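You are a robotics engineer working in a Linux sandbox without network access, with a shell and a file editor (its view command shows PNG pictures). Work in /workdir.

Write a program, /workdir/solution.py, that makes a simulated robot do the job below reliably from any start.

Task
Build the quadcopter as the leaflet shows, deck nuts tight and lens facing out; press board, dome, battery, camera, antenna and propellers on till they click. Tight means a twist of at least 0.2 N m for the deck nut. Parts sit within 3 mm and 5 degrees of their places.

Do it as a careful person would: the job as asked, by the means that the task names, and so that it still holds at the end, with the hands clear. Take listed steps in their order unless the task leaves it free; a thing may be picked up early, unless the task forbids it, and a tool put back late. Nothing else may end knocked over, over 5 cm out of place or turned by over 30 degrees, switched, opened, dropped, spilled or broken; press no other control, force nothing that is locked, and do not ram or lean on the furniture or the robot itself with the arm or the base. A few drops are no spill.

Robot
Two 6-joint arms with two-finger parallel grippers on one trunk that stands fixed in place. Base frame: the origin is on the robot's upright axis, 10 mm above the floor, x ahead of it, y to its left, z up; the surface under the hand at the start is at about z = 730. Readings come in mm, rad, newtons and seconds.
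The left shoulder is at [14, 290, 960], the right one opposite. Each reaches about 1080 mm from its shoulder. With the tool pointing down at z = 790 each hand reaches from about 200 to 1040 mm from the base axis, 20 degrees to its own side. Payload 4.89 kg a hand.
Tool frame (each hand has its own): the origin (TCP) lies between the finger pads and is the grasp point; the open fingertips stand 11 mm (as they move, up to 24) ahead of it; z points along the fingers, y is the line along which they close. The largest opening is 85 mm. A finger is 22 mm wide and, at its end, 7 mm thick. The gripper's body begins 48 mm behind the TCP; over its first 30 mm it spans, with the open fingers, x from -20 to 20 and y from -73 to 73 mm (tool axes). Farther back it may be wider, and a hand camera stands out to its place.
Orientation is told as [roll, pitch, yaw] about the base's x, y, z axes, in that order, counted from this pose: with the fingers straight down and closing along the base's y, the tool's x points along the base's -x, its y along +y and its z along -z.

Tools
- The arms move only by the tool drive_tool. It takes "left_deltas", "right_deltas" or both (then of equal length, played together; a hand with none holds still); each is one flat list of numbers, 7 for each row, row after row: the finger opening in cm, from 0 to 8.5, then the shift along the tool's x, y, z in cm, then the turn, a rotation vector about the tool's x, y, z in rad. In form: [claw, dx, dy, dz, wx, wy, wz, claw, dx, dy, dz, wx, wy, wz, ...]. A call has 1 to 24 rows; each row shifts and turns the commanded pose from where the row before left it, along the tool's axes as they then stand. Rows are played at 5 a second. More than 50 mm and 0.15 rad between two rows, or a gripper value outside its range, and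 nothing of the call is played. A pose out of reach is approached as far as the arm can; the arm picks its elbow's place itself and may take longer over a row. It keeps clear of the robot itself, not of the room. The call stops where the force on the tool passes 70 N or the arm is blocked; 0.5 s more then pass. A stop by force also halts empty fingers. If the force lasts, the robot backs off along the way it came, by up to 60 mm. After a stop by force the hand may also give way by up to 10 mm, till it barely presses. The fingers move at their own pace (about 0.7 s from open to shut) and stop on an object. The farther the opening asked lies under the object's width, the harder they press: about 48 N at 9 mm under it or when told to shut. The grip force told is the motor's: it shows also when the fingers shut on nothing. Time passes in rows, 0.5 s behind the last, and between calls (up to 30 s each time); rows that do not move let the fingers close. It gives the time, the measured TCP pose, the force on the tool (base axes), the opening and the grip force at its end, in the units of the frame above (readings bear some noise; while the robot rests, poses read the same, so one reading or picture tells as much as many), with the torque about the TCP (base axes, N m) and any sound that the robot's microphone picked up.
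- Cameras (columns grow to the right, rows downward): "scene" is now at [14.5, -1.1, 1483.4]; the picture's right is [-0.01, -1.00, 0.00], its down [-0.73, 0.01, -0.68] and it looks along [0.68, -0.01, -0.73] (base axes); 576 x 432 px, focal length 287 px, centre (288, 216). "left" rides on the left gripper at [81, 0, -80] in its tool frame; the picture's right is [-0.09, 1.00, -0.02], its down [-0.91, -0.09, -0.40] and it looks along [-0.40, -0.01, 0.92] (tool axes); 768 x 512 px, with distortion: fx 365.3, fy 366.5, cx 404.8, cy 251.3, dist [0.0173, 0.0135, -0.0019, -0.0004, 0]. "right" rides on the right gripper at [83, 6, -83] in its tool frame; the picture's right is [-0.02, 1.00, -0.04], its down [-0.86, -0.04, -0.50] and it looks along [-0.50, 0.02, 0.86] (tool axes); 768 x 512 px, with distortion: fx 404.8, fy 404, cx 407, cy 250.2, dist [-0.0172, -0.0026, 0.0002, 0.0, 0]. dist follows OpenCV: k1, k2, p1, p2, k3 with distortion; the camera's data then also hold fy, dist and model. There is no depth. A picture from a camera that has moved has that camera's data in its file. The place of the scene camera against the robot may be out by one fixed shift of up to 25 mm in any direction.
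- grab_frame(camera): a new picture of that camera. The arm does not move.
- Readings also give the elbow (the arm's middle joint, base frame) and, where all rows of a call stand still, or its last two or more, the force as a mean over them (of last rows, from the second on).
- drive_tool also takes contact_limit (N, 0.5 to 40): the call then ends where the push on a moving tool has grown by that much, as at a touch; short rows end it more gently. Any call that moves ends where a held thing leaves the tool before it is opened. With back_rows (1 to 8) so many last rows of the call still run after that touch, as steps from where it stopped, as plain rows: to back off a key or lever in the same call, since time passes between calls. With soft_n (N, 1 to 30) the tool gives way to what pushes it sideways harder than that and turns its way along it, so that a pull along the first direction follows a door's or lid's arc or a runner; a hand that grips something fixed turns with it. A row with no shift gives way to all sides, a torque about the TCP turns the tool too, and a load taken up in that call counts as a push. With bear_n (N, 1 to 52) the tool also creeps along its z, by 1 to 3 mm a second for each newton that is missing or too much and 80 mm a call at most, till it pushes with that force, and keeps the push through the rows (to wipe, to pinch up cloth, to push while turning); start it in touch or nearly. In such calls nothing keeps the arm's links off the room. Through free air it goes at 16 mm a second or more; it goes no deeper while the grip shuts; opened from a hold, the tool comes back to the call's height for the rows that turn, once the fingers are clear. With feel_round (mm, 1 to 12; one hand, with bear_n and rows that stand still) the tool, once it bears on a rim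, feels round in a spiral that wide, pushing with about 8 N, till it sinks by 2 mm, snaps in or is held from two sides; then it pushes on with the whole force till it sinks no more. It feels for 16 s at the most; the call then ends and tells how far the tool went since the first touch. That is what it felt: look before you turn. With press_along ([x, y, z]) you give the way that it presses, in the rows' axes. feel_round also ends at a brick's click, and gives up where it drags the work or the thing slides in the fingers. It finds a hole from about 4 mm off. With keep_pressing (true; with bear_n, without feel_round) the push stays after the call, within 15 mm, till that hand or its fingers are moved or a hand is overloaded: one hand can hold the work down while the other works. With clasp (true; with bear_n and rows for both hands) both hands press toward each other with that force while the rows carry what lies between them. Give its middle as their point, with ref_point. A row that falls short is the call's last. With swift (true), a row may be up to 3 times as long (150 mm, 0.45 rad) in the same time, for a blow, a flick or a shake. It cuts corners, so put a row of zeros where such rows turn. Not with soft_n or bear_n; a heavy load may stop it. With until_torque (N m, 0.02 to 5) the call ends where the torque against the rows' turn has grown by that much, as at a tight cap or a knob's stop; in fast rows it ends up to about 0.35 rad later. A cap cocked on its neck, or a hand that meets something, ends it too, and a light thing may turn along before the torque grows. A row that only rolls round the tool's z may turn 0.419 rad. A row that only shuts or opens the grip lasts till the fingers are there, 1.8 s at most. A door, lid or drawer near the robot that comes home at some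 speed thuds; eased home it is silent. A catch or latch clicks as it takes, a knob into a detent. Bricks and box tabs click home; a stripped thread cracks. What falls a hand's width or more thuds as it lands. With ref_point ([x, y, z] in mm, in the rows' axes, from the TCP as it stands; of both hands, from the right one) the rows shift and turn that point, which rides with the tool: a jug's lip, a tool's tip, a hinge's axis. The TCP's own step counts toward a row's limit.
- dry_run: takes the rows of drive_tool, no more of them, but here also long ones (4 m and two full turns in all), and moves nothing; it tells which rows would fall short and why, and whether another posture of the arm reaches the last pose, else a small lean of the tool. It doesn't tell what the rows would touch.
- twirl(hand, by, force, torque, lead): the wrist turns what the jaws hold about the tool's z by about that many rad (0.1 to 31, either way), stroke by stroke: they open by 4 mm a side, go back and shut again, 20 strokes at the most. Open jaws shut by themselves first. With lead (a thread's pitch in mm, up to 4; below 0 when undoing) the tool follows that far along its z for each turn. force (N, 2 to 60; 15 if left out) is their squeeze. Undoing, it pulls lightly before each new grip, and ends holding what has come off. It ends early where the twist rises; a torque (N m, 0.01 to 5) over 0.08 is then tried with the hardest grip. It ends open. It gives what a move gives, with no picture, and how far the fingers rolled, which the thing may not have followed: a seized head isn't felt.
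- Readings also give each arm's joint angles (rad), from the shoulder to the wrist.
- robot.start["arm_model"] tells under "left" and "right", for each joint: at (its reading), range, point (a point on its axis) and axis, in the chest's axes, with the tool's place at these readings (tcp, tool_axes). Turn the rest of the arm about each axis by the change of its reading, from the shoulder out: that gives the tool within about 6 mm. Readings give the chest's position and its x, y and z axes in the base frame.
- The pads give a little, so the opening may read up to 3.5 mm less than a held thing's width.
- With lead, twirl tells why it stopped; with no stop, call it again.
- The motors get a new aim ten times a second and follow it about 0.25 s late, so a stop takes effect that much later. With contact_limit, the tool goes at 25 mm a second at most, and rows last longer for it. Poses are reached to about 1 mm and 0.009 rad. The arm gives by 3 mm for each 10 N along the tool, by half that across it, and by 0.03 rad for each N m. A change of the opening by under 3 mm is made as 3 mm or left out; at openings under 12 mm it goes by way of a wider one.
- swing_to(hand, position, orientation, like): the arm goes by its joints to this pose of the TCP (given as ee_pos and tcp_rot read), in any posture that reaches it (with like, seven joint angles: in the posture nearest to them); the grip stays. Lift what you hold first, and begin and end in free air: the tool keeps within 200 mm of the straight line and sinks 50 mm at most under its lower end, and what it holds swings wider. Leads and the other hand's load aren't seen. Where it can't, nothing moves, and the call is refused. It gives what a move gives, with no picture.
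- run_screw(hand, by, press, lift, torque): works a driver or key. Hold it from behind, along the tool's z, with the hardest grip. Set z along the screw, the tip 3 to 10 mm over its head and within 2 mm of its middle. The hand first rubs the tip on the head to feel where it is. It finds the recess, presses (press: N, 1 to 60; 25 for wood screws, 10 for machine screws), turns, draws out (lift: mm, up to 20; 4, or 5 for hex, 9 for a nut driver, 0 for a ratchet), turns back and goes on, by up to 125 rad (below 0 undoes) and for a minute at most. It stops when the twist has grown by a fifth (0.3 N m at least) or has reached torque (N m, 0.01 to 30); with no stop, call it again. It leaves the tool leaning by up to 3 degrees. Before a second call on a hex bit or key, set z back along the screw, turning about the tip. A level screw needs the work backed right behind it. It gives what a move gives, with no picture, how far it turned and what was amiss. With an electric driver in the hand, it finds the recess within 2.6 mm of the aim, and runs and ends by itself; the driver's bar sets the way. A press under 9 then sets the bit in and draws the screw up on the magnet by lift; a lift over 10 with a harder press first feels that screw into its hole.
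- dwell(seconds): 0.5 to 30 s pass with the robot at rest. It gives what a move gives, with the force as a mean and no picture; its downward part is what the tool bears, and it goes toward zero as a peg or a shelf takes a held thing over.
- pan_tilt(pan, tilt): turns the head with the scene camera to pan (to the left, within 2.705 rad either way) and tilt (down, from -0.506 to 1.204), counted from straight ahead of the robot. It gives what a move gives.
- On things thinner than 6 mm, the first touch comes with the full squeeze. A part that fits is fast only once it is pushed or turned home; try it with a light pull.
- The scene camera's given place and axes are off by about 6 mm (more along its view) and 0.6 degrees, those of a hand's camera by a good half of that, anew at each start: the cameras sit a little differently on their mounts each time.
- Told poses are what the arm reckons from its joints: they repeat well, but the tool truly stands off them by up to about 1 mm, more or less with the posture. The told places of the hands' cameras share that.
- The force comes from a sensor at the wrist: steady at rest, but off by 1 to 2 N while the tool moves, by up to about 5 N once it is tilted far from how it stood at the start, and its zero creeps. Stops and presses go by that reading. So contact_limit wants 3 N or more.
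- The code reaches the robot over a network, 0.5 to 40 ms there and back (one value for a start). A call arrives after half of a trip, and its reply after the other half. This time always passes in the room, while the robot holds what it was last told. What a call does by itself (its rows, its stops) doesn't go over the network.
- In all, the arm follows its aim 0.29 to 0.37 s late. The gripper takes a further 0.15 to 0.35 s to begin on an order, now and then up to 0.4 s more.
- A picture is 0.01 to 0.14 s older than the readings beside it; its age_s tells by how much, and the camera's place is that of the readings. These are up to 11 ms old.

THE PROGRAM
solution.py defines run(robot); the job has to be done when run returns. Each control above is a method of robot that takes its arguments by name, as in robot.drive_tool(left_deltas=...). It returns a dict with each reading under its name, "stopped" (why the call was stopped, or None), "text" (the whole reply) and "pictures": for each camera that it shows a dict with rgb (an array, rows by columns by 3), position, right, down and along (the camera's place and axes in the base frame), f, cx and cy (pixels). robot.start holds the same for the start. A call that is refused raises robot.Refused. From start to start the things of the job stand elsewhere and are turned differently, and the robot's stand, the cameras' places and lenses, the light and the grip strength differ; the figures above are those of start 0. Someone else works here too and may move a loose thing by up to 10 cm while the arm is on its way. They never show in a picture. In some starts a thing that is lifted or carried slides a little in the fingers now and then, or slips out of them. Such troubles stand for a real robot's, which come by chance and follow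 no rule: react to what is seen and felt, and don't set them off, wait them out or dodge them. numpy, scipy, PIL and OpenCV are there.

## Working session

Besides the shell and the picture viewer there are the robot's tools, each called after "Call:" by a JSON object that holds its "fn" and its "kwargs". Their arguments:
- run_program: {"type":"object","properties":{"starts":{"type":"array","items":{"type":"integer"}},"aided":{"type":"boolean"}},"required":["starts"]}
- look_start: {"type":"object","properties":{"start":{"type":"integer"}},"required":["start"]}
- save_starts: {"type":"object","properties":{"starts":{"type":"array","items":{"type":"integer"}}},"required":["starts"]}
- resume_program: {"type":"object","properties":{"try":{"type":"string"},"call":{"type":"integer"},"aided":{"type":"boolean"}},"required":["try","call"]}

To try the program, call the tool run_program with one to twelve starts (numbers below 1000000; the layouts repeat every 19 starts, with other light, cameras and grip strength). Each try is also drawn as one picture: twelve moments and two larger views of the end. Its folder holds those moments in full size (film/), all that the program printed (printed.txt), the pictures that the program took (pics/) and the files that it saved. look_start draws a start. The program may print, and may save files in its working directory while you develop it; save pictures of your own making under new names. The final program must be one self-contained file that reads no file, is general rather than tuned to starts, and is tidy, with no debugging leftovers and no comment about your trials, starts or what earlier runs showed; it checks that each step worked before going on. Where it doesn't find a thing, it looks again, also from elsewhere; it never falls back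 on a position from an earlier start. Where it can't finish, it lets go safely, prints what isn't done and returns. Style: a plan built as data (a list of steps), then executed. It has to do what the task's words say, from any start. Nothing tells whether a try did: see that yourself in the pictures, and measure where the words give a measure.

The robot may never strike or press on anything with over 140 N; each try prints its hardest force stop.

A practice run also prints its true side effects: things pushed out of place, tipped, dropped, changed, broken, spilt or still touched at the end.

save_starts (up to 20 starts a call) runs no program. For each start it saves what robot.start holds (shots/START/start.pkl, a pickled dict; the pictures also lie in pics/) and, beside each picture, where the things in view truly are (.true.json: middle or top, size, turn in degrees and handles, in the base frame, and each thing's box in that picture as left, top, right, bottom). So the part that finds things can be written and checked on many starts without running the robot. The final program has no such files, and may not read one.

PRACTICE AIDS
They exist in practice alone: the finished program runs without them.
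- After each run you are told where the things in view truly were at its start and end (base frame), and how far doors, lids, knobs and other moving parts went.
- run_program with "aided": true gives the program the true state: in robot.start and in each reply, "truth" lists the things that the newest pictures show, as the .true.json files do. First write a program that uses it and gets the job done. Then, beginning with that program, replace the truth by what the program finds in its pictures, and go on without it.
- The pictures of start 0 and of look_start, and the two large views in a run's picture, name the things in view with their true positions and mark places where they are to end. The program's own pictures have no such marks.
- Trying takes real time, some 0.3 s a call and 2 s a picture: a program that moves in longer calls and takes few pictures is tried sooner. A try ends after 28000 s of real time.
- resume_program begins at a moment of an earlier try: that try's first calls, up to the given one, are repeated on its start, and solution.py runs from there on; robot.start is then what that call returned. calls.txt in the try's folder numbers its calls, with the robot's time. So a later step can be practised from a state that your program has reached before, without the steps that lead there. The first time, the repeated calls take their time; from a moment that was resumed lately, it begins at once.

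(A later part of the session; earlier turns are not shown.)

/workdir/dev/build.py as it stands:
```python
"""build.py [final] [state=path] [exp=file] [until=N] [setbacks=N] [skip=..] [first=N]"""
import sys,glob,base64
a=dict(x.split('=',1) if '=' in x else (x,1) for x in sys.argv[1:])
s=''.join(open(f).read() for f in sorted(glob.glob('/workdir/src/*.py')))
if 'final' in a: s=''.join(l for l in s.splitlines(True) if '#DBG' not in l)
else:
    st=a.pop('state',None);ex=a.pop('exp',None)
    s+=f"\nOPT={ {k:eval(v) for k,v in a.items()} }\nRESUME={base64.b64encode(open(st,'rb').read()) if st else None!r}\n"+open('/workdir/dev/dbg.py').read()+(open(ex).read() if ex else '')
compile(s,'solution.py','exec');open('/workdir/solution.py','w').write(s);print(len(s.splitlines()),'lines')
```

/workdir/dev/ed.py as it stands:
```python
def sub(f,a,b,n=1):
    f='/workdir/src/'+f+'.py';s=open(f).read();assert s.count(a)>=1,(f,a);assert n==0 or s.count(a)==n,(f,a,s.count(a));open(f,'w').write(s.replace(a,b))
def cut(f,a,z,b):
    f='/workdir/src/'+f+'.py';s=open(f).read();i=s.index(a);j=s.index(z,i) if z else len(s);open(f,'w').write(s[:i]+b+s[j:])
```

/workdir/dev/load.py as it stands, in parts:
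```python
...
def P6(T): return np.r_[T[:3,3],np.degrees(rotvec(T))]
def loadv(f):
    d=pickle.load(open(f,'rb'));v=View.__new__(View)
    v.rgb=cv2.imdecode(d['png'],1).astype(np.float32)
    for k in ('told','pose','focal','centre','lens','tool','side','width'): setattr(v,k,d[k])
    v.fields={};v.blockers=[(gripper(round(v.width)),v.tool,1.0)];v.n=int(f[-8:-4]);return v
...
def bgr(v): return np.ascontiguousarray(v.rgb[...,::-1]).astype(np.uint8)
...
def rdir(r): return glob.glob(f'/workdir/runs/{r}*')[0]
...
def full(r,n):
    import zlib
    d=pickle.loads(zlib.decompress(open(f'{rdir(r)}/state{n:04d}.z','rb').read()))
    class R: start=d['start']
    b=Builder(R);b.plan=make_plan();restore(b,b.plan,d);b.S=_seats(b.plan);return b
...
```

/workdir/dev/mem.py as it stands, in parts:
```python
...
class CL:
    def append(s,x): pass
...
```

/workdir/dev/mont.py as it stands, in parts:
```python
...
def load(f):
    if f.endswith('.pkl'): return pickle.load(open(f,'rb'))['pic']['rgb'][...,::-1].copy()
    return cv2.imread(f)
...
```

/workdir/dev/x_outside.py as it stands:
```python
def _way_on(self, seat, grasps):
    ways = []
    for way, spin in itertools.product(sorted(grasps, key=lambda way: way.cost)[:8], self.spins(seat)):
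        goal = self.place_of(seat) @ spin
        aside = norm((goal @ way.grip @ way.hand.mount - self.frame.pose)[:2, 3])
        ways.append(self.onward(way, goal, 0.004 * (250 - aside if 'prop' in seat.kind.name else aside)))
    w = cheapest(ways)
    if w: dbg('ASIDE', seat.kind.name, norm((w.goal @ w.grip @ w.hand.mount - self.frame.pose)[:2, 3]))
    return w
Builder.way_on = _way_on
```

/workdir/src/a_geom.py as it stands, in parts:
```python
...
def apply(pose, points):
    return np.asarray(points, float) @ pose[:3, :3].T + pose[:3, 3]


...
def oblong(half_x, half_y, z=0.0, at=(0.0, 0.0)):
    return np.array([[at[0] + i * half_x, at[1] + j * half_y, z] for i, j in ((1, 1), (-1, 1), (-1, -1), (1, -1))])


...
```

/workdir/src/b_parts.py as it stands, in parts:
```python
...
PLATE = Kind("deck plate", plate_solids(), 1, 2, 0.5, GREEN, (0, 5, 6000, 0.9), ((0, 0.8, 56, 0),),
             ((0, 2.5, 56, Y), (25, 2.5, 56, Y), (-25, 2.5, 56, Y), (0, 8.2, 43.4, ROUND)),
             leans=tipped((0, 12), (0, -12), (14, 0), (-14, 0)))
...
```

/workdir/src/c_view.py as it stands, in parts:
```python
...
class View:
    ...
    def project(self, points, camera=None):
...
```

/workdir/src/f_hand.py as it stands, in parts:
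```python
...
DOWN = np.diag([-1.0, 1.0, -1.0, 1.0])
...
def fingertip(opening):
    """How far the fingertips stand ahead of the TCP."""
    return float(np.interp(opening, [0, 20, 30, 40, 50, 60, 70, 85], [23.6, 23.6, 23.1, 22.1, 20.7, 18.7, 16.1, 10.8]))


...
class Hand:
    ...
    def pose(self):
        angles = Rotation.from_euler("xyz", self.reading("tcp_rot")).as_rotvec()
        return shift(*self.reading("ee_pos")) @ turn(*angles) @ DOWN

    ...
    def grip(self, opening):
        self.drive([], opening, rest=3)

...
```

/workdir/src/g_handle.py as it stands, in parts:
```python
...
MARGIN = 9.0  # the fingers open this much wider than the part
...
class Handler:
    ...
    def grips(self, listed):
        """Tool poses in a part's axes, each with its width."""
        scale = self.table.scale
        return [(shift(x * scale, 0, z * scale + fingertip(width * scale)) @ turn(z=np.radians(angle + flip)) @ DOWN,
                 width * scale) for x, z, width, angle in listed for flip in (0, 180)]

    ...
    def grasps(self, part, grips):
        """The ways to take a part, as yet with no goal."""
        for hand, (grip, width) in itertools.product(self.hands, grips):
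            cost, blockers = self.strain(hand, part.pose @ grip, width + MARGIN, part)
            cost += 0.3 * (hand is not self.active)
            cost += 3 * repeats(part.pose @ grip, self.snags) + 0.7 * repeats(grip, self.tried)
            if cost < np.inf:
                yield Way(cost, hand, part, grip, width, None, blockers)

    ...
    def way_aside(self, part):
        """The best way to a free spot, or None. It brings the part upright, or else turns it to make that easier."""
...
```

View /tmp/sheet.png

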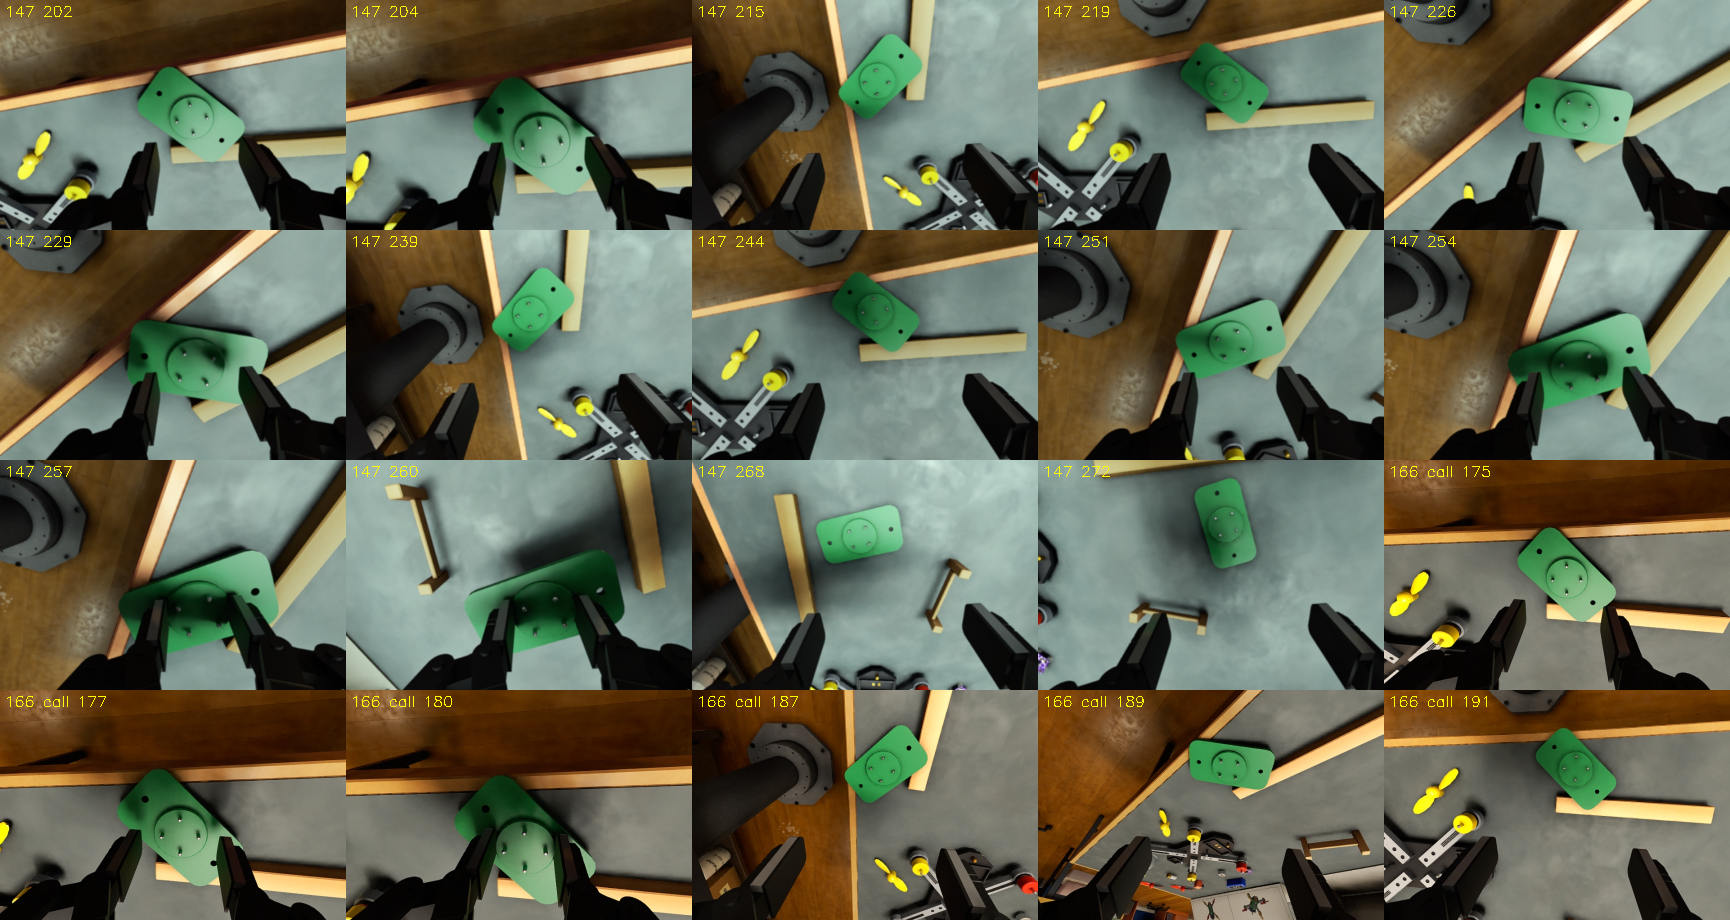

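```bash
cd /workdir && grep -h -i -E "pick.*plate" runs/05[01]*/log.txt runs/04[0-9]*/log.txt | cut -c1-170 | awk '{print}' | head -40; grep -n -E "=====|pick|SETBACK" runs/051_start128/log.txt | sed -n 8,24p | cut -c1-170; grep -n '"pick"' src/*.py
```

```text
[41] pick deck plate right 0.07 [ 675.78 -112.47 729.38 0. -0. 134.54] grip [ 0. 0. 20.5 0. 0. 180. ]
[235] pick deck plate right 0.39 [ 602.02 -310.73 729.38 0. -0. 90.04] grip [ 0. 0. 20.5 0. 0. 180. ]
[47] pick deck plate right 0.78 [539.73 -60.03 741.85 -0. 0. 109.99] grip [ 0. 0. 20.37 0. 0. 0. ]
[207] pick deck plate right 0.34 [ 660.21 -357.21 741.85 0. -0. -0.25] grip [ 0. 0. 20.37 0. 0. 0. ]
[221] pick deck plate left 0.06 [731.53 34.56 738.27 0.59 17.77 148.43] grip [ 0. 0. 20.97 0. 0. 180. ]
[246] pick deck plate left 0.35 [599.85 79.81 730.1 0. -0. 90.17] grip [ 0. 0. 20.97 0. 0. 180. ]
[169] pick deck plate left 0.37 [456.71 158.75 732.96 -0. -0. 90.84] grip [ 0. 0. 20.96 0. 0. 180. ]
[197] pick deck plate left 0.32 [823.63 315.41 738.33 0. -0. 22.78] grip [ 0. 0. 20.98 0. 0. 0. ]
[243] pick deck plate right 0.33 [667.92 189.46 743. 0. -0. 82.99] grip [ 0. 0. 20.57 0. 0. 0. ]
[178] pick deck plate left 0.86 [728.99 246.25 734.78 -0. -0. 68.93] grip [ 0. 0. 21.02 0. 0. 0. ]
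[201] pick deck plate left 0.01 [671.99 110.41 755.25 -0.07 0.32 -13.05] grip [ -0.04 0.04 27.18 -0.06 -0.16 -41.96]
[217] pick deck plate left 0.37 [498.18 187.55 734.78 -0. -0. 44.76] grip [ 0. 0. 21.02 0. 0. 0. ]
[215] pick deck plate left 0.36 [759.56 219.92 736.72 0. -0. 7.1 ] grip [ 0. 0. 20.76 0. 0. 0. ]
[203] pick deck plate left 0.02 [734.55 420.77 734.45 -0. -0. 89.07] grip [ 0. -0. 27.24 0. 0. -82.91]
[220] pick deck plate left 0.39 [710.37 519.7 734.45 -0. -0. 45.23] grip [ 0. 0. 20.69 0. 0. 0. ]
[217] pick deck plate right 0.34 [ 788.79 -243.68 730.4 0. -0. -4.9 ] grip [ 0. 0. 20.61 0. 0. 0. ]
[168] pick deck plate left 0.03 [484.54 260.68 752.16 -4.26 -8.98 49.01] grip [ -1.11 1.31 27.87 4.2 9.02 -49.81]
[191] pick deck plate left 0.06 [485.12 261.12 751.95 -4.28 -8.96 49.5 ] grip [ 0.47 -2.75 27.1 5.86 6.94 -80.2 ]
[207] pick deck plate left 0.33 [634.24 380.2 743.96 -0. -0. -0.37] grip [ 0. 0. 20.4 0. 0. 0. ]
[315] pick deck plate left 7.46 [617.83 190.87 760.75 123.97 113.86 -10.36] grip [ 19.82 0.22 -13.33 -172.64 0. 50.94]
[350] pick deck plate left 6.52 [ 635.12 403.91 759.41 -119.34 133.91 0.21] grip [ -34.04 0. -7.01 0. -117.44 -0. ]
[366] pick deck plate left 6.53 [707.78 454.73 758.73 130.36 123.31 1.91] grip [ 34.03 -0. -7.02 153.87 -0. 93.4 ]
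[401] pick deck plate left 0.38 [630.07 336.17 743.96 -0. -0. -90.98] grip [ 0. 0. 20.4 0. 0. 180. ]
[529] pick deck plate left 0.05 [797.4 138.71 747.83 -11.91 7.51 92.01] grip [ -0.67 -2.02 27.2 6.04 4.35 -108.3 ]
[554] pick deck plate left 0.4 [690.33 256.1 735.86 0. 0. 45.17] grip [ 0. 0. 20.31 0. 0. 0. ]
[198] pick deck plate right 0.66 [ 739.46 -251.29 732.19 -0. -0. 128.13] grip [ 0. 0. 21.06 0. 0. 180. ]
[207] pick deck plate left 0.02 [734.52 420.69 734.67 -0. -0. 88.99] grip [ 0. -0. 27.25 0. 0. -82.64]
[222] pick deck plate left 0.39 [710.34 517.65 734.67 -0. -0. 44.96] grip [ 0. 0. 20.67 0. 0. 0. ]
[219] pick deck plate right 0.35 [ 789.38 -243.42 730.66 0. -0. -5.05] grip [ 0. 0. 20.61 0. 0. 0. ]
[199] pick deck plate left 0.36 [654.32 467.43 739.63 -0. -0. 145.77] grip [ 0. 0. 20.5 0. 0. 180. ]
[239] pick deck plate left 0.36 [617.08 213.5 739.63 0. -0. 124.51] grip [ 0. 0. 20.5 0. 0. 180. ]
[184] pick deck plate right 0.65 [ 739.16 -251.52 732.26 -0. -0. 128.1 ] grip [ 0. 0. 21.03 0. 0. 180. ]
[225] pick deck plate left 0.38 [619.5 197.63 746.07 0. -0. 4.32] grip [ 0. 0. 20.87 0. 0. 0. ]
[43] pick deck plate right 0.07 [ 676.29 -111.84 730.12 0. -0. 134.56] grip [ 0. 0. 20.53 0. 0. 180. ]
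[301] pick deck plate right 0.73 [ 602.49 -311.18 730.12 -0. 0. 90.13] grip [ 0. 0. 20.53 0. 0. 180. ]
[48] pick deck plate right 0.78 [538.88 -61.63 740.99 -0. -0. 109.73] grip [ 0. 0. 20.41 0. 0. 0. ]
[239] pick deck plate right 0.39 [ 662.38 -354.79 740.99 -0. -0. 0.12] grip [ 0. 0. 20.41 0. 0. 0. ]
[273] pick deck plate right 0.32 [667.83 189.51 742.8 0. -0. 83.18] grip [ 0. 0. 20.58 0. 0. 0. ]
[204] pick deck plate right 0.01 [600.5 -72.13 752.72 0. -0. 57.96] grip [ 0. 0. 21.03 0. 0. 0. ]
[358] pick deck plate left 0.32 [ 726.74 -186.11 732.26 -0. -0. 0.28] grip [ 0. 0. 21.03 0. 0. 0. ]
143:[126] ===== 4 lay a yellow arm on the frame cpu 131.62
144:[126] pick yellow arm left 0.81 [650.26 249.97 746.32 -3.13 -8.53 -40.17] grip [11.89 0. 24.59 0. 0. 0. ]
173:[147] ===== 5 lay a red arm on the frame cpu 133.94
174:[147] pick red arm left 0.35 [705.9 582.82 746.32 -5.5 -7.74 -70.69] grip [11.89 0. 24.59 0. 0. 0. ]
206:[168] ===== 6 lay a deck plate on the frame cpu 136.39
207:[168] pick deck plate left 0.03 [484.54 260.68 752.16 -4.26 -8.98 49.01] grip [ -1.11 1.31 27.87 4.2 9.02 -49.81]
214:[174] SETBACK the deck plate is not well between the fingers
215:[174] ===== 6 recover cpu 143.33
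233:[191] ===== 6 lay a deck plate on the frame cpu 153.86
234:[191] pick deck plate left 0.06 [485.12 261.12 751.95 -4.28 -8.96 49.5 ] grip [ 0.47 -2.75 27.1 5.86 6.94 -80.2 ]
253:[207] pick deck plate left 0.33 [634.24 380.2 743.96 -0. -0. -0.37] grip [ 0. 0. 20.4 0. 0. 0. ]
372:[295] SETBACK the deck plate does not go on to its seat
373:[295] ===== 6 recover cpu 167.93
380:[301] SETBACK the deck plate has slipped out of the fingers
381:[301] ===== 6 recover cpu 168.05
398:[315] ===== 6 lay a deck plate on the frame cpu 178.04
399:[315] pick deck plate left 7.46 [617.83 190.87 760.75 123.97 113.86 -10.36] grip [ 19.82 0.22 -13.33 -172.64 0. 50.94]
src/g_handle.py:346:        dbg("pick", part.kind.name, hand.side, way.cost, P6(part.pose), "grip", P6(way.grip @ DOWN))  #DBG
```

```bash
cd /workdir && python - <<'E'
import sys;sys.path.insert(0,'dev')
from ed import *
sub('g_handle','''            cost += 0.3 * (hand is not self.active)
''','''            cost += 0.3 * (hand is not self.active)
            cost += 1.5 * (part.kind is PLATE and width < 50)  # its low boss gives a poor hold
''')
E
cat > /tmp/t3.py <<'E'
exec(open('/workdir/dev/load.py').read())
np.set_printoptions(suppress=True,precision=2)
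ims=[]
for r,n in (('051_start128',168),('051_start129',529),('051_start123',203)):
    b=full(r,n);p=[p for p in b.table.parts if p.kind is PLATE][0]
    print(r,'plain',sorted(round(w.cost,2) for w in b.grasps(p,b.grips(PLATE.grips))))
    w=b.way_aside(p);print('   ->',w.cost,w.width,P6(w.grip@DOWN),P6(w.goal))
    v=loadv(sorted(f for f in glob.glob(rdir(r)+'/v*.pkl') if int(f[-8:-4])>n)[0]);im=bgr(v)
    for s in (1,-1):
        q=apply(p.pose@w.grip,oblong(11,3.5,fingertip(w.width+MARGIN),(0,s*((w.width+MARGIN)/2+3.5))))
        cv2.polylines(im,[v.project(q).astype(np.int32)],True,(255,0,255),2)
    ims.append(im[50:450,150:650])
cv2.imwrite('/tmp/sheet.png',np.hstack(ims))
E
python /tmp/t3.py; grep -v '#DBG' src/e_find.py | sed -n '/def room/,/def /p'
```

```text
051_start128 plain [np.float64(4.51), np.float64(4.59), np.float64(4.79)]
   -> 0.1640476040599257 55.467349142010356 [-23.78  -0.24  22.11   0.   -13.76  -0.  ] [634.  380.  744.1   0.    0.    0. ]
051_start129 plain [np.float64(1.95), np.float64(1.97)]
   -> 0.858798648603238 55.95074784166126 [-25.9    0.    19.78  12.     0.   179.6 ] [690.   256.   737.36   0.     0.   135.  ]
051_start123 plain [np.float64(6.63), np.float64(6.65)]
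   -> 1.5209660847529654 41.758307769229894 [  0.    -0.    27.24   0.     0.   -82.91] [710.   520.   734.45   0.     0.    45.  ]
    def room(self, points):
        """How far each point stays from the things that are not of the kit."""
        height, places = points[:, 2] - self.z, np.clip(cells(points), 0, np.array(self.mat.shape[::-1]) - 1)
        wall = np.maximum(sample(self.wall, places) + WALL_SLOPE * height, height - WALL_HEIGHT)
        things = [np.maximum(sample(layer, places), height - top)
                  for layer, top in ((self.clutter, CLUTTER_HEIGHT), (self.boxes, BOX_HEIGHT))]
        return np.min([wall / 3, *things], axis=0)

    def seeds(self, kind, sheet):
```

View /tmp/sheet.png

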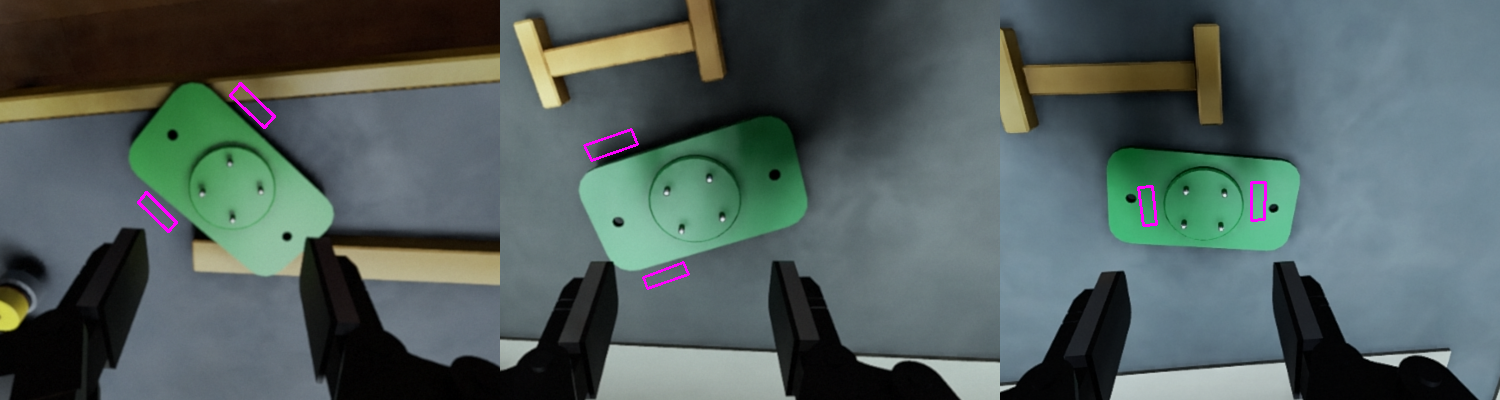

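```bash
cd /workdir && python dev/wrap.py && python dev/build.py exp=dev/x_outside.py setbacks=10 && grep -c "poor hold" solution.py && grep -c telling solution.py; rm -rf runs/056_*/.link
```

```text
2539 lines
1
2
```

Call:
{"fn": "run_program", "kwargs": {"starts": [167,147,148,142,149,139]}}

```text
start 167: the program ran to its end; ended at 1724 s after 960 calls; force stops 0; side effects: none; picture: runs/060_start167/film.png
truly, at the start (base frame, mm): quadcopter frame middle [651.0, -75.0, 753.0], turned 96.0 degrees; red motor arm middle [609.0, 71.0, 754.0], turned 40.0 degrees; yellow motor arm middle [477.0, 4.0, 754.0], turned 138.0 degrees; red motor arm middle [748.0, 1.0, 754.0], turned -37.0 degrees; yellow motor arm middle [502.0, 170.0, 754.0], turned -95.0 degrees; deck plate middle [796.0, 140.0, 755.0], turned -178.0 degrees; deck nut middle [587.0, -415.0, 744.0], turned 5.0 degrees; flight board middle [757.0, 326.0, 742.0], turned 162.0 degrees; clear dome middle [558.0, -157.0, 754.0], turned 50.0 degrees; flight battery middle [466.0, -321.0, 747.0], turned 14.0 degrees; flight camera middle [592.0, -274.0, 748.0], turned -179.0 degrees; stub antenna middle [473.0, -159.0, 744.0], turned -15.0 degrees; red propeller middle [689.0, -500.0, 745.0], turned -79.0 degrees; yellow propeller middle [695.0, -198.0, 745.0], turned 167.0 degrees; red propeller middle [747.0, -311.0, 745.0], turned -122.0 degrees; yellow propeller middle [472.0, -108.0, 745.0], turned 174.0 degrees
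truly, at the end (base frame, mm): quadcopter frame middle [649.0, -34.0, 753.0], turned 152.0 degrees; red motor arm middle [588.0, -45.0, 760.0], turned -163.0 degrees; yellow motor arm middle [633.0, 42.0, 760.0], turned 108.0 degrees; red motor arm middle [720.0, -4.0, 760.0], turned 17.0 degrees; yellow motor arm middle [674.0, -91.0, 760.0], turned -73.0 degrees; deck plate middle [654.0, -24.0, 766.0], turned 152.0 degrees; deck nut middle [636.0, -59.0, 770.0], turned 90.0 degrees; deck nut middle [672.0, 10.0, 770.0], turned 145.0 degrees; clear dome middle [654.0, -24.0, 780.0], turned 114.0 degrees; flight battery middle [622.0, -85.0, 761.0], turned -28.0 degrees; flight camera middle [688.0, 40.0, 762.0], turned 152.0 degrees; stub antenna middle [610.0, -108.0, 768.0], turned -27.0 degrees; red propeller middle [550.0, -57.0, 783.0], turned 17.0 degrees; yellow propeller middle [621.0, 80.0, 783.0], turned 108.0 degrees; red propeller middle [758.0, 8.0, 783.0], turned -163.0 degrees; yellow propeller middle [686.0, -129.0, 783.0], turned -73.0 degrees

start 147: the program ran to its end; ended at 1590 s after 877 calls; force stops 0; side effects: none; picture: runs/060_start147/film.png
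truly, at the start (base frame, mm): quadcopter frame middle [639.0, 107.0, 760.0], turned -92.0 degrees; red motor arm middle [718.0, 549.0, 761.0], turned -71.0 degrees; yellow motor arm middle [614.0, 297.0, 761.0], turned 4.0 degrees; red motor arm middle [696.0, 425.0, 761.0], turned 15.0 degrees; yellow motor arm middle [677.0, 227.0, 761.0], turned -40.0 degrees; deck plate middle [484.0, 261.0, 759.0], turned 139.0 degrees; deck nut middle [835.0, 199.0, 751.0], turned 52.0 degrees; deck nut middle [768.0, 22.0, 751.0], turned 101.0 degrees; flight board middle [788.0, 90.0, 749.0], turned -41.0 degrees; clear dome middle [600.0, -97.0, 761.0], turned 133.0 degrees; flight battery middle [847.0, 15.0, 754.0], turned -94.0 degrees; flight camera middle [810.0, -105.0, 755.0], turned 108.0 degrees; stub antenna middle [721.0, -141.0, 751.0], turned -1.0 degrees; red propeller middle [748.0, -288.0, 752.0], turned 26.0 degrees; yellow propeller middle [524.0, 74.0, 752.0], turned 135.0 degrees; red propeller middle [826.0, -206.0, 752.0], turned 35.0 degrees
truly, at the end (base frame, mm): quadcopter frame middle [632.0, 68.0, 760.0], turned -7.0 degrees; red motor arm middle [576.0, 15.0, 767.0], turned -142.0 degrees; yellow motor arm middle [674.0, 2.0, 767.0], turned -52.0 degrees; red motor arm middle [685.0, 99.0, 767.0], turned 38.0 degrees; yellow motor arm middle [589.0, 112.0, 767.0], turned 128.0 degrees; deck plate middle [631.0, 56.0, 773.0], turned -7.0 degrees; deck nut middle [626.0, 18.0, 777.0], turned -135.0 degrees; deck nut middle [636.0, 95.0, 777.0], turned 158.0 degrees; clear dome middle [631.0, 56.0, 787.0], turned 91.0 degrees; flight battery middle [640.0, 125.0, 768.0], turned -7.0 degrees; flight camera middle [622.0, -14.0, 769.0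], turned -7.0 degrees; red propeller middle [545.0, -10.0, 790.0], turned 38.0 degrees; yellow propeller middle [698.0, -29.0, 790.0], turned -52.0 degrees; red propeller middle [717.0, 124.0, 790.0], turned 38.0 degrees; yellow propeller middle [565.0, 143.0, 790.0], turned 127.0 degrees; printed board case middle [568.0, 678.0, 782.0], turned -11.0 degrees

start 148: the program ran to its end; ended at 1721 s after 900 calls; force stops 0; side effects: none; picture: runs/060_start148/film.png
truly, at the start (base frame, mm): quadcopter frame middle [651.0, -75.0, 753.0], turned 96.0 degrees; red motor arm middle [610.0, 72.0, 754.0], turned 40.0 degrees; yellow motor arm middle [477.0, 4.0, 754.0], turned 137.0 degrees; red motor arm middle [749.0, 1.0, 754.0], turned -36.0 degrees; yellow motor arm middle [501.0, 170.0, 754.0], turned -95.0 degrees; deck plate middle [796.0, 140.0, 755.0], turned -178.0 degrees; deck nut middle [587.0, -415.0, 744.0], turned 5.0 degrees; flight board middle [757.0, 326.0, 742.0], turned 162.0 degrees; clear dome middle [558.0, -157.0, 754.0], turned 50.0 degrees; flight battery middle [466.0, -321.0, 747.0], turned 14.0 degrees; flight camera middle [592.0, -274.0, 748.0], turned -179.0 degrees; stub antenna middle [473.0, -159.0, 744.0], turned -15.0 degrees; red propeller middle [689.0, -500.0, 745.0], turned -79.0 degrees; yellow propeller middle [695.0, -198.0, 745.0], turned 167.0 degrees; red propeller middle [747.0, -311.0, 745.0], turned -122.0 degrees; yellow propeller middle [472.0, -108.0, 745.0], turned 174.0 degrees
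truly, at the end (base frame, mm): quadcopter frame middle [654.0, -40.0, 753.0], turned 158.0 degrees; red motor arm middle [594.0, -56.0, 760.0], turned -157.0 degrees; yellow motor arm middle [686.0, -93.0, 760.0], turned -66.0 degrees; red motor arm middle [723.0, -3.0, 760.0], turned 23.0 degrees; yellow motor arm middle [632.0, 35.0, 760.0], turned 112.0 degrees; deck plate middle [658.0, -29.0, 766.0], turned -22.0 degrees; deck nut middle [644.0, -65.0, 770.0], turned 116.0 degrees; deck nut middle [673.0, 6.0, 770.0], turned 151.0 degrees; clear dome middle [658.0, -29.0, 780.0], turned 115.0 degrees; flight battery middle [632.0, -93.0, 761.0], turned -23.0 degrees; flight camera middle [686.0, 37.0, 762.0], turned 157.0 degrees; stub antenna middle [622.0, -117.0, 768.0], turned -22.0 degrees; red propeller middle [558.0, -72.0, 783.0], turned 25.0 degrees; yellow propeller middle [617.0, 72.0, 783.0], turned 113.0 degrees; red propeller middle [759.0, 13.0, 783.0], turned -157.0 degrees; yellow propeller middle [702.0, -130.0, 783.0], turned -66.0 degrees

start 142: the program ran to its end; ended at 1600 s after 964 calls; force stops 0; side effects: none; picture: runs/060_start142/film.png
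truly, at the start (base frame, mm): quadcopter frame middle [640.0, 156.0, 750.0], turned -86.0 degrees; red motor arm middle [460.0, 232.0, 751.0], turned -66.0 degrees; yellow motor arm middle [553.0, 381.0, 757.0], turned 20.0 degrees; red motor arm middle [651.0, 287.0, 751.0], turned -179.0 degrees; yellow motor arm middle [577.0, 566.0, 751.0], turned -58.0 degrees; deck plate middle [735.0, 420.0, 742.0], turned 179.0 degrees; deck nut middle [572.0, 428.0, 741.0], turned -8.0 degrees; deck nut middle [795.0, -220.0, 741.0], turned 69.0 degrees; flight board middle [798.0, 191.0, 740.0], turned -33.0 degrees; clear dome middle [789.0, -89.0, 751.0], turned 144.0 degrees; flight battery middle [527.0, -93.0, 745.0], turned 26.0 degrees; flight camera middle [590.0, -120.0, 745.0], turned 66.0 degrees; stub antenna middle [623.0, 246.0, 741.0], turned -19.0 degrees; red propeller middle [750.0, -9.0, 743.0], turned -60.0 degrees; yellow propeller middle [711.0, -260.0, 743.0], turned -37.0 degrees; red propeller middle [484.0, 105.0, 743.0], turned 29.0 degrees
truly, at the end (base frame, mm): quadcopter frame middle [623.0, 48.0, 750.0], turned -35.0 degrees; red motor arm middle [683.0, 51.0, 757.0], turned 10.0 degrees; yellow motor arm middle [606.0, 105.0, 757.0], turned 100.0 degrees; red motor arm middle [551.0, 28.0, 757.0], turned -170.0 degrees; yellow motor arm middle [629.0, -27.0, 757.0], turned -80.0 degrees; deck plate middle [617.0, 39.0, 763.0], turned 145.0 degrees; deck nut middle [596.0, 9.0, 767.0], turned -35.0 degrees; deck nut middle [639.0, 70.0, 767.0], turned 21.0 degrees; clear dome middle [617.0, 39.0, 777.0], turned 86.0 degrees; flight battery middle [656.0, 94.0, 758.0], turned 145.0 degrees; flight camera middle [577.0, -18.0, 759.0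], turned -33.0 degrees; stub antenna middle [670.0, 114.0, 765.0], turned -96.0 degrees; red propeller middle [721.0, 58.0, 779.0], turned -170.0 degrees; yellow propeller middle [599.0, 143.0, 779.0], turned -79.0 degrees; red propeller middle [513.0, 21.0, 779.0], turned 9.0 degrees; yellow propeller middle [636.0, -65.0, 779.0], turned -79.0 degrees

start 149: the program ran to its end; ended at 1832 s after 1011 calls; force stops 0; side effects: none; picture: runs/060_start149/film.png
truly, at the start (base frame, mm): quadcopter frame middle [480.0, -20.0, 747.0], turned 163.0 degrees; red motor arm middle [610.0, -85.0, 748.0], turned 2.0 degrees; yellow motor arm middle [562.0, 339.0, 748.0], turned -9.0 degrees; red motor arm middle [479.0, 148.0, 748.0], turned 96.0 degrees; yellow motor arm middle [728.0, 190.0, 748.0], turned -17.0 degrees; deck plate middle [739.0, -251.0, 739.0], turned 38.0 degrees; deck nut middle [476.0, -395.0, 739.0], turned -23.0 degrees; deck nut middle [770.0, 276.0, 739.0], turned 161.0 degrees; flight board middle [610.0, 249.0, 737.0], turned 178.0 degrees; clear dome middle [407.0, -252.0, 748.0], turned 125.0 degrees; flight battery middle [553.0, -440.0, 742.0], turned 5.0 degrees; flight camera middle [501.0, -442.0, 742.0], turned -173.0 degrees; stub antenna middle [674.0, -447.0, 739.0], turned 84.0 degrees; red propeller middle [611.0, -270.0, 740.0], turned 135.0 degrees; yellow propeller middle [525.0, -189.0, 740.0], turned -36.0 degrees; red propeller middle [625.0, -445.0, 740.0], turned -116.0 degrees
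truly, at the end (base frame, mm): quadcopter frame middle [605.0, -84.0, 747.0], turned 135.0 degrees; red motor arm middle [677.0, -76.0, 754.0], turned 1.0 degrees; yellow motor arm middle [612.0, -12.0, 754.0], turned 90.0 degrees; red motor arm middle [548.0, -77.0, 754.0], turned -180.0 degrees; yellow motor arm middle [613.0, -142.0, 754.0], turned -90.0 degrees; deck plate middle [613.0, -77.0, 759.0], turned 135.0 degrees; deck nut middle [638.0, -51.0, 763.0], turned 131.0 degrees; deck nut middle [587.0, -103.0, 764.0], turned -151.0 degrees; clear dome middle [613.0, -77.0, 773.0], turned 160.0 degrees; flight battery middle [568.0, -123.0, 755.0], turned -44.0 degrees; flight camera middle [660.0, -29.0, 756.0], turned 136.0 degrees; stub antenna middle [551.0, -140.0, 761.0], turned 135.0 degrees; red propeller middle [511.0, -78.0, 776.0], turned 180.0 degrees; yellow propeller middle [613.0, -179.0, 775.0], turned 90.0 degrees; red propeller middle [714.0, -76.0, 776.0], turned -1.0 degrees; yellow propeller middle [612.0, 25.0, 775.0], turned 90.0 degrees
Setback: the red arm has slipped out of the fingers
Setback: the yellow arm has slipped out of the fingers

start 139: the program ran to its end; ended at 1651 s after 904 calls; force stops 0; side effects: none; picture: runs/060_start139/film.png
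truly, at the start (base frame, mm): quadcopter frame middle [578.0, 62.0, 753.0], turned 85.0 degrees; red motor arm middle [421.0, 164.0, 754.0], turned -61.0 degrees; yellow motor arm middle [496.0, 324.0, 759.0], turned 5.0 degrees; red motor arm middle [615.0, 521.0, 754.0], turned -60.0 degrees; yellow motor arm middle [385.0, 326.0, 754.0], turned 75.0 degrees; deck plate middle [759.0, 220.0, 744.0], turned -83.0 degrees; deck nut middle [817.0, -103.0, 744.0], turned 145.0 degrees; deck nut middle [503.0, -220.0, 744.0], turned -109.0 degrees; flight board middle [740.0, 336.0, 742.0], turned -66.0 degrees; clear dome middle [601.0, -288.0, 753.0], turned -86.0 degrees; flight battery middle [729.0, 52.0, 747.0], turned -94.0 degrees; flight camera middle [718.0, -26.0, 748.0], turned -117.0 degrees; stub antenna middle [486.0, 480.0, 744.0], turned 106.0 degrees; red propeller middle [615.0, -156.0, 745.0], turned -52.0 degrees; yellow propeller middle [582.0, -56.0, 745.0], turned 115.0 degrees; red propeller middle [518.0, -168.0, 745.0], turned 12.0 degrees
truly, at the end (base frame, mm): quadcopter frame middle [587.0, 51.0, 753.0], turned -5.0 degrees; red motor arm middle [637.0, 84.0, 759.0], turned 40.0 degrees; yellow motor arm middle [544.0, 92.0, 759.0], turned 130.0 degrees; red motor arm middle [536.0, -3.0, 759.0], turned -139.0 degrees; yellow motor arm middle [629.0, -11.0, 759.0], turned -50.0 degrees; deck plate middle [586.0, 40.0, 765.0], turned 175.0 degrees; deck nut middle [583.0, 4.0, 769.0], turned 19.0 degrees; deck nut middle [590.0, 78.0, 769.0], turned 43.0 degrees; clear dome middle [586.0, 40.0, 779.0], turned -87.0 degrees; flight battery middle [592.0, 106.0, 761.0], turned -5.0 degrees; flight camera middle [580.0, -28.0,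 761.0], turned -6.0 degrees; red propeller middle [666.0, 108.0, 781.0], turned -140.0 degrees; yellow propeller middle [653.0, -40.0, 781.0], turned -50.0 degrees; red propeller middle [507.0, -28.0, 781.0], turned 41.0 degrees; yellow propeller middle [520.0, 121.0, 781.0], turned -50.0 degrees; arm rest bar middle [519.0, 291.0, 744.0], turned -58.0 degrees
Setback: the deck nut is not where it was
```

```bash
cd /workdir; for d in runs/060_*; do echo "== $d"; grep -E "ASIDE|GAP .*prop|pick deck plate" $d/log.txt | awk '/ASIDE/{printf "\n  %s aside %d:",$3,$5} /GAP/{printf " %s",$NF} /pick/{printf " [plate %s]",$6}'; echo; grep STROKE $d/log.txt | awk '$NF>0{printf "%s ",$NF}'; echo; done; cat dev/ms | head -20
```

```text
== runs/060_start139

  yellow aside 40:
  red aside 40:
  yellow aside 40:
  red aside 40:
  deck aside 81: [plate 0.36]
  deck aside 44:
  deck aside 44:
  deck aside 44:
  board aside 0:
  dome aside 0:
  antenna aside 0:
  camera aside 0:
  battery aside 0:
  yellow aside 186: 0.66
  red aside 185: 1.18
  yellow aside 185: 1.1
  red aside 186: 0.86
0.42 0.37 
== runs/060_start142

  yellow aside 40:
  red aside 40:
  yellow aside 40:
  red aside 122:
  deck aside 81: [plate 1.52]
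  deck aside 81: [plate 0.37]
  deck aside 43:
  deck aside 37:
  board aside 0:
  dome aside 0:
  antenna aside 0:
  camera aside 0:
  battery aside 0:
  yellow aside 187: 1.1
  red aside 187: 1.28
  yellow aside 180: 0.72
  red aside 181: 0.8
0.29 0.29 
== runs/060_start147

  yellow aside 36:
  red aside 36:
  yellow aside 36:
  red aside 36: [plate 0.12]
  deck aside 78: [plate 0.34]
  deck aside 39:
  deck aside 38:
  board aside 0:
  dome aside 0:
  antenna aside 0:
  camera aside 0:
  battery aside 0:
  yellow aside 187: 0.86
  red aside 32: 0.87
  yellow aside 186: 1.3
  red aside 186: 0.61
0.43 0.37 
== runs/060_start148

  yellow aside 39:
  red aside 39:
  yellow aside 39:
  red aside 39: [plate 0.88]
  deck aside 82: [plate 0.38]
  deck aside 43:
  deck aside 42:
  board aside 0:
  dome aside 0:
  antenna aside 0:
  camera aside 0:
  battery aside 0:
  yellow aside 190: 0.66
  red aside 190: -0.75
  yellow aside 190: 0.0
  red aside 28: 0.0
0.39 0.38 
== runs/060_start149

  yellow aside 36:
  yellow aside 36:
  red aside 36:
  yellow aside 36:
  red aside 36:
  deck aside 84: [plate 0.67]
  deck aside 48:
  deck aside 40:
  board aside 0:
  dome aside 0:
  antenna aside 0:
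  camera aside 0:
  camera aside 0:
  battery aside 0:
  yellow aside 186: 0.948
  red aside 187: 0.37
  yellow aside 186: 1.09
  red aside 186: 0.58
0.53 0.38 
== runs/060_start167

  yellow aside 35:
  red aside 41:
  yellow aside 41:
  red aside 41: [plate 1.2]
  deck aside 83: [plate 0.39]
  deck aside 44:
  deck aside 38:
  board aside 0:
  dome aside 0:
  antenna aside 0:
  camera aside 0:
  battery aside 0:
  yellow aside 187: 0.64
  red aside 187: 0.913
  yellow aside 188: 0.69
  red aside 31: 0.58
0.43 0.38 
#!/bin/bash
# motor offsets (mm) at each measuring
for d in /workdir/runs/$1*; do echo "== $(basename $d) $(tail -1 $d/log.txt | cut -c1-300)"; grep -E "\] measured .* arm|\] STROKE|SETBACK" $d/log.txt | tr -d '[]' | awk '/measured/{if($1!=p)printf "\n%s:",$1; p=$1; printf " %.1f", $6+79.5*$10/57.3; next} /STROKE/{printf " (%s: %s %s %s)",$1,$3,$4,$5; next} {printf "\n%s",$0}'; echo; done
```

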